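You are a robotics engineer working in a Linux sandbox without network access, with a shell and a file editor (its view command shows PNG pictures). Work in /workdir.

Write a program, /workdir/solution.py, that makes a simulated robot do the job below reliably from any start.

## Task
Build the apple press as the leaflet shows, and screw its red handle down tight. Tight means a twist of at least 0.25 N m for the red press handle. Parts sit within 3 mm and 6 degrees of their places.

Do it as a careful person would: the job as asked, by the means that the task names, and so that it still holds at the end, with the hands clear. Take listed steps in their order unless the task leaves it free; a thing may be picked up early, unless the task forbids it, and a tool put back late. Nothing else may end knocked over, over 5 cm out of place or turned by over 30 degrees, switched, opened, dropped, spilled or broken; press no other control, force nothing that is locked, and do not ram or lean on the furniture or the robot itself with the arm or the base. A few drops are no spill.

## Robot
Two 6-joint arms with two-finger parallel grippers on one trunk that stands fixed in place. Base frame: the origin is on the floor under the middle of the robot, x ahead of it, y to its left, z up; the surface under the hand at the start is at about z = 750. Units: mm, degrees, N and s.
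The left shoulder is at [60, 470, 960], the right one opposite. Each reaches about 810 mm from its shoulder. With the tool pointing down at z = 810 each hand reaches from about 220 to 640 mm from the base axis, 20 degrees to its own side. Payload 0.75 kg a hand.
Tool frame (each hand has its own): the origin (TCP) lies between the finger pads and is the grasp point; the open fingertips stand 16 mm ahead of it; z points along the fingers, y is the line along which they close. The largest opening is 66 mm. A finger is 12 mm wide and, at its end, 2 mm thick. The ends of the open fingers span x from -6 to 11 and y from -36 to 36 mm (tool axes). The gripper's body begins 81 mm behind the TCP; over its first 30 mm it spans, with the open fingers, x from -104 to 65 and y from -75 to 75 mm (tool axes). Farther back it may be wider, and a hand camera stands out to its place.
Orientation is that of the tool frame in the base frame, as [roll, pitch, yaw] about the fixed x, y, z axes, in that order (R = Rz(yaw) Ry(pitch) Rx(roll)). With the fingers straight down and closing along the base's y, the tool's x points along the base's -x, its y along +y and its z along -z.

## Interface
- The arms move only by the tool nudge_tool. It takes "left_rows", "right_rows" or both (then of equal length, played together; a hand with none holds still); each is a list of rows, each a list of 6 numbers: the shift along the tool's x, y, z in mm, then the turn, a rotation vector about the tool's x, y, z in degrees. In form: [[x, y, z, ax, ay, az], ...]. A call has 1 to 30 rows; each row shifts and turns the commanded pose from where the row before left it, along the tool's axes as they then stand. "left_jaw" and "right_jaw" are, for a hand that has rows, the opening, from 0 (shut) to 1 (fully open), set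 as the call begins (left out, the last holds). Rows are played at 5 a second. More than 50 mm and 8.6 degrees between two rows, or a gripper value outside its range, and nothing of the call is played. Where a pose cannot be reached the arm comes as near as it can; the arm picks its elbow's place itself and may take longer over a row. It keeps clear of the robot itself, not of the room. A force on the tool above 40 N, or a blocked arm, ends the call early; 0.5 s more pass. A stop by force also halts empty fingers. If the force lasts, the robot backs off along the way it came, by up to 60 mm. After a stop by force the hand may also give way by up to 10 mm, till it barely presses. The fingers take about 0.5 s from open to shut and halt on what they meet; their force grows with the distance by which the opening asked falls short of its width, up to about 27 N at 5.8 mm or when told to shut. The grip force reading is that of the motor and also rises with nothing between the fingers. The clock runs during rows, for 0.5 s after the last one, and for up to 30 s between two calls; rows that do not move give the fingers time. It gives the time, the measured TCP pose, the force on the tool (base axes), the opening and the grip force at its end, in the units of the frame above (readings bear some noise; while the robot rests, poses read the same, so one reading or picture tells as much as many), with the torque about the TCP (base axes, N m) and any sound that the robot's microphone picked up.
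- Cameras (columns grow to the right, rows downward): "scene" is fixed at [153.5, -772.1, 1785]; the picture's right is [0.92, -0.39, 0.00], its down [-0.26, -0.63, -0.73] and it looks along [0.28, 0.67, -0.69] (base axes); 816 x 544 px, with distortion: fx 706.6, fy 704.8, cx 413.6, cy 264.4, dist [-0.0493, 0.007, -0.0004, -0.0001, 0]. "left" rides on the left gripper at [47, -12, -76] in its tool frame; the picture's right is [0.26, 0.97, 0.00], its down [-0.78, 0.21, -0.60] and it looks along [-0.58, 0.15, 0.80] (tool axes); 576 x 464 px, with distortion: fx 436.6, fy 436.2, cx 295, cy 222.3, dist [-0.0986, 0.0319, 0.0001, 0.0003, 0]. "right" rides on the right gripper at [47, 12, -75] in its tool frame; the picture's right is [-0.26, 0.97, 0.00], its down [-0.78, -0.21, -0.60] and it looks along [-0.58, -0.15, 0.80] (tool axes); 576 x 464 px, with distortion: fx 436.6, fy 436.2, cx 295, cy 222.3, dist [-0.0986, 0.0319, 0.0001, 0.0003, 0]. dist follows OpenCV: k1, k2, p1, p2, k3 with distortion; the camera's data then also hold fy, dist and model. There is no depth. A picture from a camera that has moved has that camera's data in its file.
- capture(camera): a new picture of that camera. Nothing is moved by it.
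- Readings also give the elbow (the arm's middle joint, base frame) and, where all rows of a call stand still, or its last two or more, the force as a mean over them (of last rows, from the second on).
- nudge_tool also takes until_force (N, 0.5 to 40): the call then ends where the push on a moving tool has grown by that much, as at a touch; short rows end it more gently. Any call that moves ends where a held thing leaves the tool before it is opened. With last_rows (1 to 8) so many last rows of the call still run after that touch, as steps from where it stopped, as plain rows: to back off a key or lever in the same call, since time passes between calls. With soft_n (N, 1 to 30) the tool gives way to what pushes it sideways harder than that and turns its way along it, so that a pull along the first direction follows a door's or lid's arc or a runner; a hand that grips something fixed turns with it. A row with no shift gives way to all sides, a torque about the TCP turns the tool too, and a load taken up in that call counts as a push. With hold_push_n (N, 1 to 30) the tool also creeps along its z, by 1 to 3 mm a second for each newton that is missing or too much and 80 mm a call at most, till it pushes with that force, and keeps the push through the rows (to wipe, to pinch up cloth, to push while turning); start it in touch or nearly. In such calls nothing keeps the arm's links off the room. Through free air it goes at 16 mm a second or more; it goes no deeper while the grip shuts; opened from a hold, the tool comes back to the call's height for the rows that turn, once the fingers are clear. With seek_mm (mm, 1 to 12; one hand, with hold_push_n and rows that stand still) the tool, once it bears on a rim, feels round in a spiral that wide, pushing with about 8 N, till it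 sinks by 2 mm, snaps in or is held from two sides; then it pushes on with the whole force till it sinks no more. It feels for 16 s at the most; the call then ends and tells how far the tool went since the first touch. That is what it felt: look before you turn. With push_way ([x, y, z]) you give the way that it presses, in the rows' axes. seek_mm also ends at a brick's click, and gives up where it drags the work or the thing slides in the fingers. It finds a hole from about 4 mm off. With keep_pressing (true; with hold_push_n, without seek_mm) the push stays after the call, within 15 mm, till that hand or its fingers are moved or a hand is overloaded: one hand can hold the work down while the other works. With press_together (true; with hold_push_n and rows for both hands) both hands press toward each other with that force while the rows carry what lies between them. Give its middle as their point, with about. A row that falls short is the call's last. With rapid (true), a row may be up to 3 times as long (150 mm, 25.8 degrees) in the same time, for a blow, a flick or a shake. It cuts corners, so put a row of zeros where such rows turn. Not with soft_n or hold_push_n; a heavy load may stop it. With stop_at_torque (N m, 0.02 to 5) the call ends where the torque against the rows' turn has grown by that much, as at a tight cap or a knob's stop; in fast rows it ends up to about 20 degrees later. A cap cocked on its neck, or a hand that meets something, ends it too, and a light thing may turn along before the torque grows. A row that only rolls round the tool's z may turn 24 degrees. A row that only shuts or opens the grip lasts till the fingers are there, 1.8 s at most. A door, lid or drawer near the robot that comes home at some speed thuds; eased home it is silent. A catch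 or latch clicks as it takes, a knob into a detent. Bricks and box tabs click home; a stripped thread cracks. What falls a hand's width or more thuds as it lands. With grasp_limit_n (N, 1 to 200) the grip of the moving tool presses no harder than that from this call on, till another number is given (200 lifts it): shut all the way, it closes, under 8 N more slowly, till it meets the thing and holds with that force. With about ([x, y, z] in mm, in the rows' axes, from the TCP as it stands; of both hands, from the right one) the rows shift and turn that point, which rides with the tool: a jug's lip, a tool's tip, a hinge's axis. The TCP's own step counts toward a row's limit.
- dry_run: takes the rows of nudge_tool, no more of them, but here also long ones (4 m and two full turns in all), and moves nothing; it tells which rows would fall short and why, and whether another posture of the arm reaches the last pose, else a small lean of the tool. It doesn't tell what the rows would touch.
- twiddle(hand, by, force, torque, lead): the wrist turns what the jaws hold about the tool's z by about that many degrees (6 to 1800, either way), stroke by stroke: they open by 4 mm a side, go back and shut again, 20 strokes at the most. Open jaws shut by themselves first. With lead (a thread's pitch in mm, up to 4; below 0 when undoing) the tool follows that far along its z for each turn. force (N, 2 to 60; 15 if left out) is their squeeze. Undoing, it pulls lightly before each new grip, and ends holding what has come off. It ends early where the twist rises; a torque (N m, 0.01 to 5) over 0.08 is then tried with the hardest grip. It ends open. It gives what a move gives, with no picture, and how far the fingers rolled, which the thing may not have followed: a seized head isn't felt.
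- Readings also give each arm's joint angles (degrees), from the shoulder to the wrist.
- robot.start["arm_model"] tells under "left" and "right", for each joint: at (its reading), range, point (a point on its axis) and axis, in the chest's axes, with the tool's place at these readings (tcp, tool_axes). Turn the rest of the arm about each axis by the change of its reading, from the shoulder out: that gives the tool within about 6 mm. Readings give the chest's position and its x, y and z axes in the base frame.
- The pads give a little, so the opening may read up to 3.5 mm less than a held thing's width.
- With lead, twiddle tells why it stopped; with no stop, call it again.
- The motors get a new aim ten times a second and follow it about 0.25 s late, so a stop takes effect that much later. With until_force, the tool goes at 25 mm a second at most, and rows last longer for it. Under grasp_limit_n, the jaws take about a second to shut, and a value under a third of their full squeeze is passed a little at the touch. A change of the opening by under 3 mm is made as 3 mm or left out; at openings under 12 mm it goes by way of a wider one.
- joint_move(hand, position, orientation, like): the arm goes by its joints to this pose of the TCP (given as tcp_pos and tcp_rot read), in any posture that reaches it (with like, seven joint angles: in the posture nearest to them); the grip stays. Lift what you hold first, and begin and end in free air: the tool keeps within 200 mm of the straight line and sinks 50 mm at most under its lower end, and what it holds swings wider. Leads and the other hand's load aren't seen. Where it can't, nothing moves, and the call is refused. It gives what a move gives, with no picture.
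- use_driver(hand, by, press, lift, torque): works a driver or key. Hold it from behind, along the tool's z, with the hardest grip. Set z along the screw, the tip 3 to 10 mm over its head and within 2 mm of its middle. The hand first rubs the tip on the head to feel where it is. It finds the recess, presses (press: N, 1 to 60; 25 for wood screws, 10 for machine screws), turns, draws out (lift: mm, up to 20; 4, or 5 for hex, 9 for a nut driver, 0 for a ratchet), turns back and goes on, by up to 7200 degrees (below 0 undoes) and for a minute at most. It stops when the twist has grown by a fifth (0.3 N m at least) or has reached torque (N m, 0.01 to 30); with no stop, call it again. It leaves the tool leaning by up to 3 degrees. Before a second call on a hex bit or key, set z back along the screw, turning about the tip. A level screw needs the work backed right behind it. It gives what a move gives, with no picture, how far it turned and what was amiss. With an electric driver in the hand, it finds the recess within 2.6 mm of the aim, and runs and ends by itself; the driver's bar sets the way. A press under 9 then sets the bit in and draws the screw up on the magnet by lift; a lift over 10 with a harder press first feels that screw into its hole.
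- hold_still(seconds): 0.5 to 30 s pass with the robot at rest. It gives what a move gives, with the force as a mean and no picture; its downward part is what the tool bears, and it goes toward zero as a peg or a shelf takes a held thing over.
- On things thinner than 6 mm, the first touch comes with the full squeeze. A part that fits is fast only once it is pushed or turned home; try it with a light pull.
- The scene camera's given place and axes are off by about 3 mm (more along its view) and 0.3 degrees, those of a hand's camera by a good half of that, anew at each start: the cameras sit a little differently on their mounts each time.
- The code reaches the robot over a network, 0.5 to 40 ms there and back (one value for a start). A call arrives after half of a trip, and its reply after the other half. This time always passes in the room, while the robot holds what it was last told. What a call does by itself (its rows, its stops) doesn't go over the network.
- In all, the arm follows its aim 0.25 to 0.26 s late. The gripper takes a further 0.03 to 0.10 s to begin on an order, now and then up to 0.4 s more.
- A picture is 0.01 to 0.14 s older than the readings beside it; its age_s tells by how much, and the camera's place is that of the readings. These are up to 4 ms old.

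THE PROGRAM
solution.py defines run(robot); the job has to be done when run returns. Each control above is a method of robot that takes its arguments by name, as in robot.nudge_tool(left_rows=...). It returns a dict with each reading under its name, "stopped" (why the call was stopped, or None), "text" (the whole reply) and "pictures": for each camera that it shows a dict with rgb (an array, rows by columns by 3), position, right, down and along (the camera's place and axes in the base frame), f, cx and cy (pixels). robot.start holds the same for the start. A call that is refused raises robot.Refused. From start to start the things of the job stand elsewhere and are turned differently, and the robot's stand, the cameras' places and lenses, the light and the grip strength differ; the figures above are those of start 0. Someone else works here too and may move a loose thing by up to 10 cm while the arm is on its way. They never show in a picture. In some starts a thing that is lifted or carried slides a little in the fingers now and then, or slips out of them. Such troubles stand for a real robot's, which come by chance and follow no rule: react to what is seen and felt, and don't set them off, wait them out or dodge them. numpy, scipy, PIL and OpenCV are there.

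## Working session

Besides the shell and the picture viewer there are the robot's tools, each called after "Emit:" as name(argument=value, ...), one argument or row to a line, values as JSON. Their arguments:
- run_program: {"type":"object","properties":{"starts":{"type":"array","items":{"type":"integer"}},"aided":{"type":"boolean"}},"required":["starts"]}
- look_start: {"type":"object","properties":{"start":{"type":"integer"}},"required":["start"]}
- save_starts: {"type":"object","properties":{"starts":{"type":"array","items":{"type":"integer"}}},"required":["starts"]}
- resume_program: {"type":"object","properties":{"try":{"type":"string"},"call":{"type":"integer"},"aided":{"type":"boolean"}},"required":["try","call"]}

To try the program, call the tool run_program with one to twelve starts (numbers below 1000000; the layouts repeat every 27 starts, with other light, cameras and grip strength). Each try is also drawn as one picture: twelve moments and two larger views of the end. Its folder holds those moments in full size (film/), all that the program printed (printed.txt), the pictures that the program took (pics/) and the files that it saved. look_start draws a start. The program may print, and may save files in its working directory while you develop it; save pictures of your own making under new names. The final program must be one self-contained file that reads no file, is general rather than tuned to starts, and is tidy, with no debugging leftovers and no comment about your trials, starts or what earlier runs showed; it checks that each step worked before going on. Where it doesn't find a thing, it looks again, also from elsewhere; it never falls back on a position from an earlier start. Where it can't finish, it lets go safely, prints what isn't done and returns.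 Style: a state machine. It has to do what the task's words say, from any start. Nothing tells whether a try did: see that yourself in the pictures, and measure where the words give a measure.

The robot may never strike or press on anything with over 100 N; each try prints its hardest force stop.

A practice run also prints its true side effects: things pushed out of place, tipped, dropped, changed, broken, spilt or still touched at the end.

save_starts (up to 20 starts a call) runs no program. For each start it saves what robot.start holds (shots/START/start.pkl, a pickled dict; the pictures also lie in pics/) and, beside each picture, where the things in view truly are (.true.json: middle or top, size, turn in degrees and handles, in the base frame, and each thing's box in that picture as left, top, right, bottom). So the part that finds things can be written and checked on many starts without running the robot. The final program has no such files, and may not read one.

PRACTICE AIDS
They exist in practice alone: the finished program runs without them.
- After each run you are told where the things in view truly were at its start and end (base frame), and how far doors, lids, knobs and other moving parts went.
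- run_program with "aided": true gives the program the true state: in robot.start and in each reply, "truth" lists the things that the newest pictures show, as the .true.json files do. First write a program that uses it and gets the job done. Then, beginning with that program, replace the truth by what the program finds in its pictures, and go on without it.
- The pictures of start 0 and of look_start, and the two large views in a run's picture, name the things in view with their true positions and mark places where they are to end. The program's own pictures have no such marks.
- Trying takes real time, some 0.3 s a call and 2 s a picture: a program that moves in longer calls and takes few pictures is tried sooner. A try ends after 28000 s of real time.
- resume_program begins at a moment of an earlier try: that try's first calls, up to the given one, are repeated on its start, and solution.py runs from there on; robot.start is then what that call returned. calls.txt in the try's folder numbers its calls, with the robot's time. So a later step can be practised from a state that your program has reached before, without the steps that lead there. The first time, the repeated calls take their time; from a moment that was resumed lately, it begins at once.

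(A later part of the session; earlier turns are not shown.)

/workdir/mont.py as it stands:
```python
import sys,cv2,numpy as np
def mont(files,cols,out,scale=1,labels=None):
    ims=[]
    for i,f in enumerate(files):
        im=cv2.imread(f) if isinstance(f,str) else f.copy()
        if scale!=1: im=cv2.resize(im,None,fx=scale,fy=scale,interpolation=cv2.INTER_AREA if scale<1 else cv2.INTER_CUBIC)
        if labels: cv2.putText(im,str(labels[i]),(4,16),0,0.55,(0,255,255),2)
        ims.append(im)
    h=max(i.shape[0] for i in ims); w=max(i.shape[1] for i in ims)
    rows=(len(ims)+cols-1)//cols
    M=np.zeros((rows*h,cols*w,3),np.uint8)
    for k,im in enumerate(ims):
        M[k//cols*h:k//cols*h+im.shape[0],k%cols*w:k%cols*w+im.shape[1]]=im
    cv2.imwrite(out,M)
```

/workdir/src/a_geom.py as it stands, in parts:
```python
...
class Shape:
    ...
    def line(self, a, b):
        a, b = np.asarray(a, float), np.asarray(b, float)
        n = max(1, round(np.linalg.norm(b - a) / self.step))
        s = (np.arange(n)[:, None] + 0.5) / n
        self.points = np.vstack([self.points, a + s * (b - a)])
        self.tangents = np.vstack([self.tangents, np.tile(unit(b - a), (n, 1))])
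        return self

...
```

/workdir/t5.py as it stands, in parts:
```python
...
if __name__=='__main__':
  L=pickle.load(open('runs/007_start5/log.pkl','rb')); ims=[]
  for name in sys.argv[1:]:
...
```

View /workdir/v/a.png

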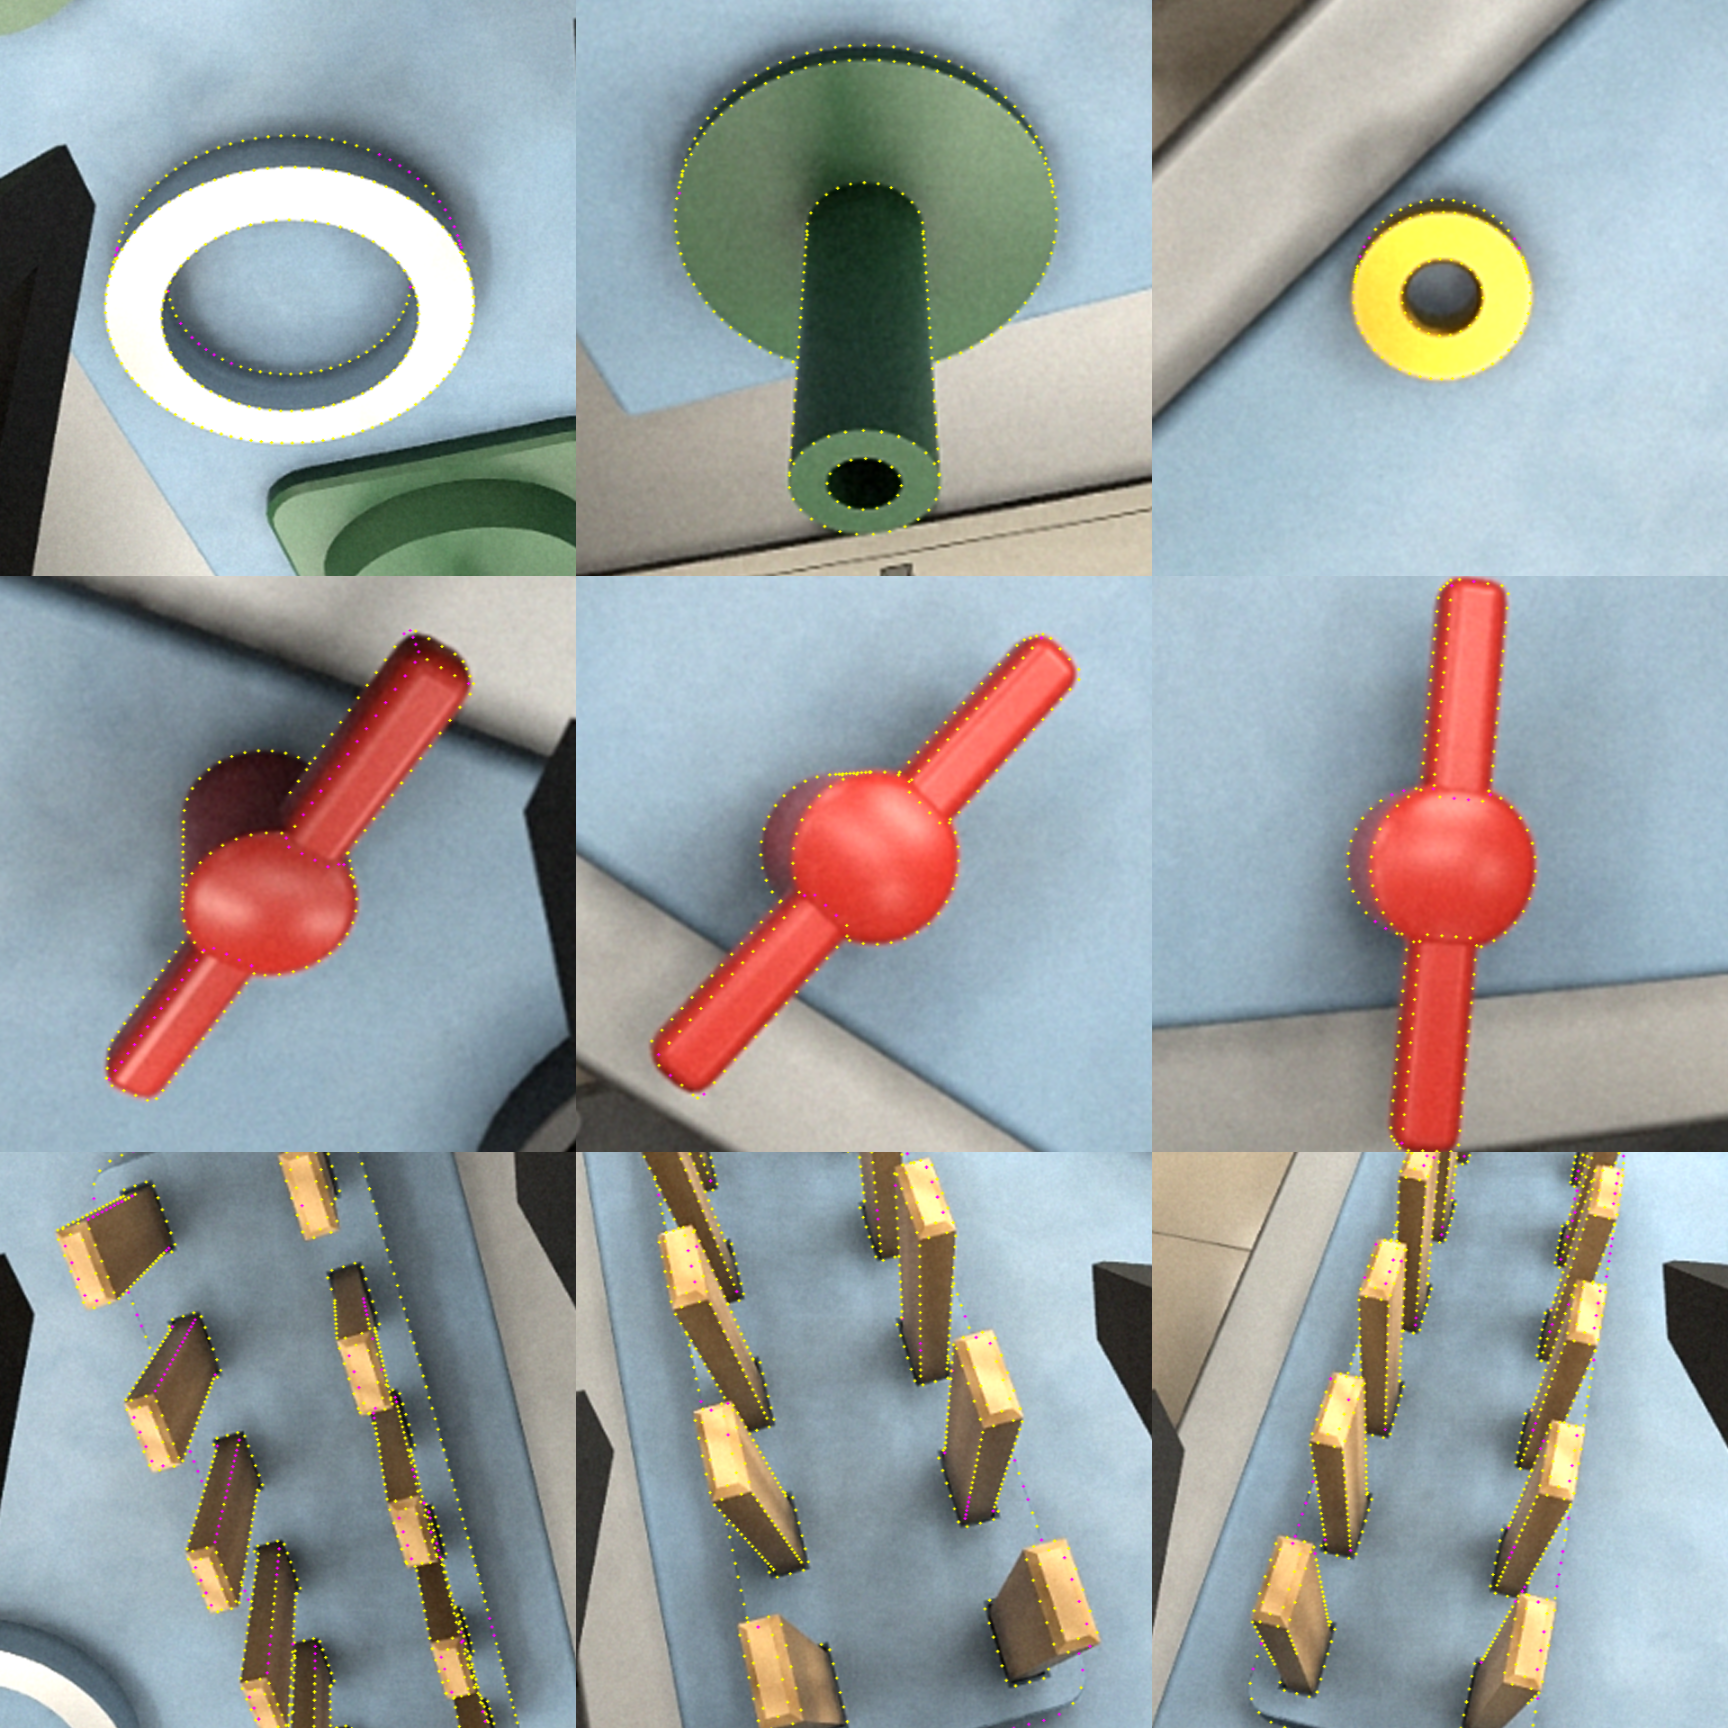

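```bash
cd /workdir
cat > t6.py <<'E'
from devv import *
from kin import rpy
L=pickle.load(open('runs/007_start5/log.pkl','rb'))[:6]
ims=[]
for l in L:
    print(l['r']['left_gripper_width'],l['r']['left_grip_force'])
for k in (0,2,3,4):
    im=cv2.resize((255*(L[k]['pic']['rgb'][...,::-1]/255.)**0.55).astype(np.uint8),None,fx=1.6,fy=1.6)
    for x in range(0,576,50): cv2.line(im,(int(x*1.6),0),(int(x*1.6),800),(0,255,0),1); cv2.putText(im,str(x),(int(x*1.6),12),0,.45,(0,0,255))
    for y in range(0,464,50): cv2.line(im,(0,int(y*1.6)),(1000,int(y*1.6)),(0,255,0),1); cv2.putText(im,str(y),(0,int(y*1.6)),0,.45,(0,0,255))
    ims.append(im)
mont(ims,2,'v/a.png')
E
python3 t6.py
```

```text
65.9 0.1
49.9 0.0
33.0 0.0
19.8 0.1
9.9 0.0
0.0 25.9
```

View /workdir/v/a.png

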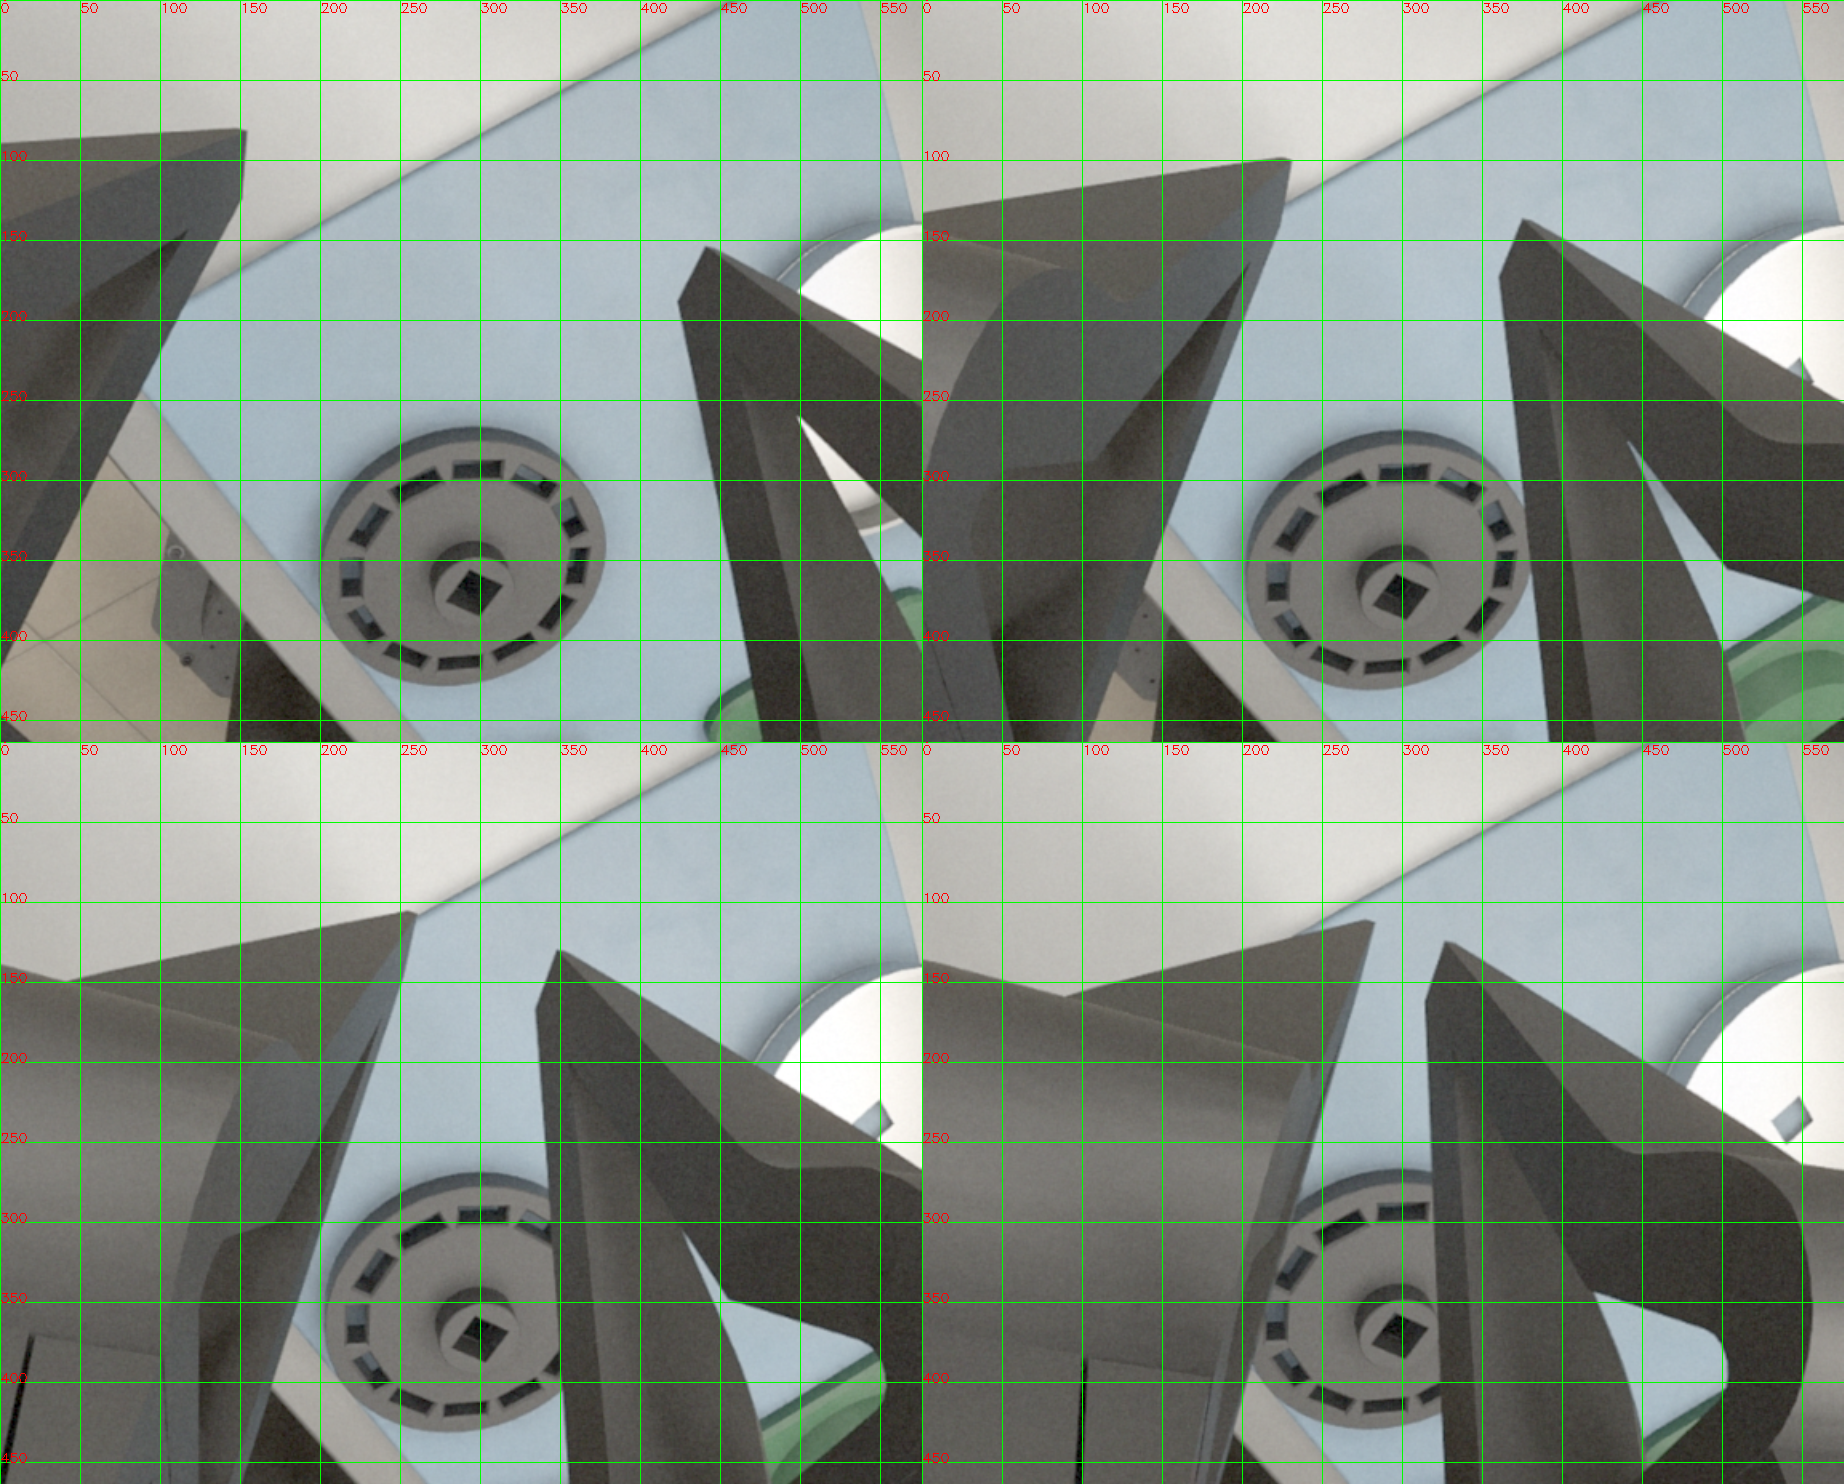

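```bash
cd /workdir && ls -la . src v runs | head -120
```

```text
.:
total 148
drwxr-xr-x  8 agent agent  4096 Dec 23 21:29 .
drwxr-xr-x 22 root  root   4096 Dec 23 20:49 ..
-rw-r--r--  1 agent agent 34187 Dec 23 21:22 cal.pkl
-rw-r--r--  1 agent agent   976 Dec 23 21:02 dev.py
-rw-r--r--  1 agent agent  2465 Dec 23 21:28 devv.py
-rw-r--r--  1 agent agent  2056 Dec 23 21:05 ex1.py
-rw-r--r--  1 agent agent  2833 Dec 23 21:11 ex2.py
-rw-r--r--  1 agent agent  2782 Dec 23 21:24 ex3.py
-rw-r--r--  1 agent agent  1523 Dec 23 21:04 kin.py
-rw-r--r--  1 agent agent   675 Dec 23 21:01 mont.py
drwxr-xr-x  2 agent agent  4096 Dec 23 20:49 pics
drwxr-xr-x  8 agent agent  4096 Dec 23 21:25 runs
drwxr-xr-x 42 agent agent  4096 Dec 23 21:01 shots
-rw-r--r--  1 agent agent  4305 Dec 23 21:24 solution.py
drwxr-xr-x  2 agent agent  4096 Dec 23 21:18 src
-rw-r--r--  1 agent agent 13562 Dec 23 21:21 standT.pkl
drwxr-xr-x  3 agent agent  4096 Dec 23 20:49 start0
-rw-r--r--  1 agent agent  1230 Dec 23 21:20 t1.py
-rw-r--r--  1 agent agent  1154 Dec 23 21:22 t2.py
-rw-r--r--  1 agent agent  1886 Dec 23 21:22 t3.py
-rw-r--r--  1 agent agent   378 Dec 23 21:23 t4.py
-rw-r--r--  1 agent agent  3455 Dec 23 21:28 t5.py
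-rw-r--r--  1 agent agent   630 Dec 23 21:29 t6.py
drwxr-xr-x  2 agent agent  4096 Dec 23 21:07 v

runs:
total 32
drwxr-xr-x 8 agent agent 4096 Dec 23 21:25 .
drwxr-xr-x 8 agent agent 4096 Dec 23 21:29 ..
drwxr-xr-x 3 agent agent 4096 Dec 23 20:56 002_start1
drwxr-xr-x 4 agent agent 4096 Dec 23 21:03 004_start0
drwxr-xr-x 4 agent agent 4096 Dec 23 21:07 005_start0
drwxr-xr-x 4 agent agent 4096 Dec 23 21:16 006_start0
drwxr-xr-x 4 agent agent 4096 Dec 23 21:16 006_start2
drwxr-xr-x 4 agent agent 4096 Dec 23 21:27 007_start5

src:
total 28
drwxr-xr-x 2 agent agent 4096 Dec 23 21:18 .
drwxr-xr-x 8 agent agent 4096 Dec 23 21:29 ..
-rw-r--r-- 1 agent agent 6197 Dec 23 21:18 a_geom.py
-rw-r--r-- 1 agent agent 9061 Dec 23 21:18 c_vision.py

v:
total 16092
drwxr-xr-x 2 agent agent    4096 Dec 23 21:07 .
drwxr-xr-x 8 agent agent    4096 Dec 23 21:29 ..
-rw-r--r-- 1 agent agent 3175811 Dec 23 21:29 a.png
-rw-r--r-- 1 agent agent 2598490 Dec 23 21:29 b.png
-rw-r--r-- 1 agent agent 3656518 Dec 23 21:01 sc0.png
-rw-r--r-- 1 agent agent 3561486 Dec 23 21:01 sc1.png
-rw-r--r-- 1 agent agent 3467275 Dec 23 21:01 sc2.png
```

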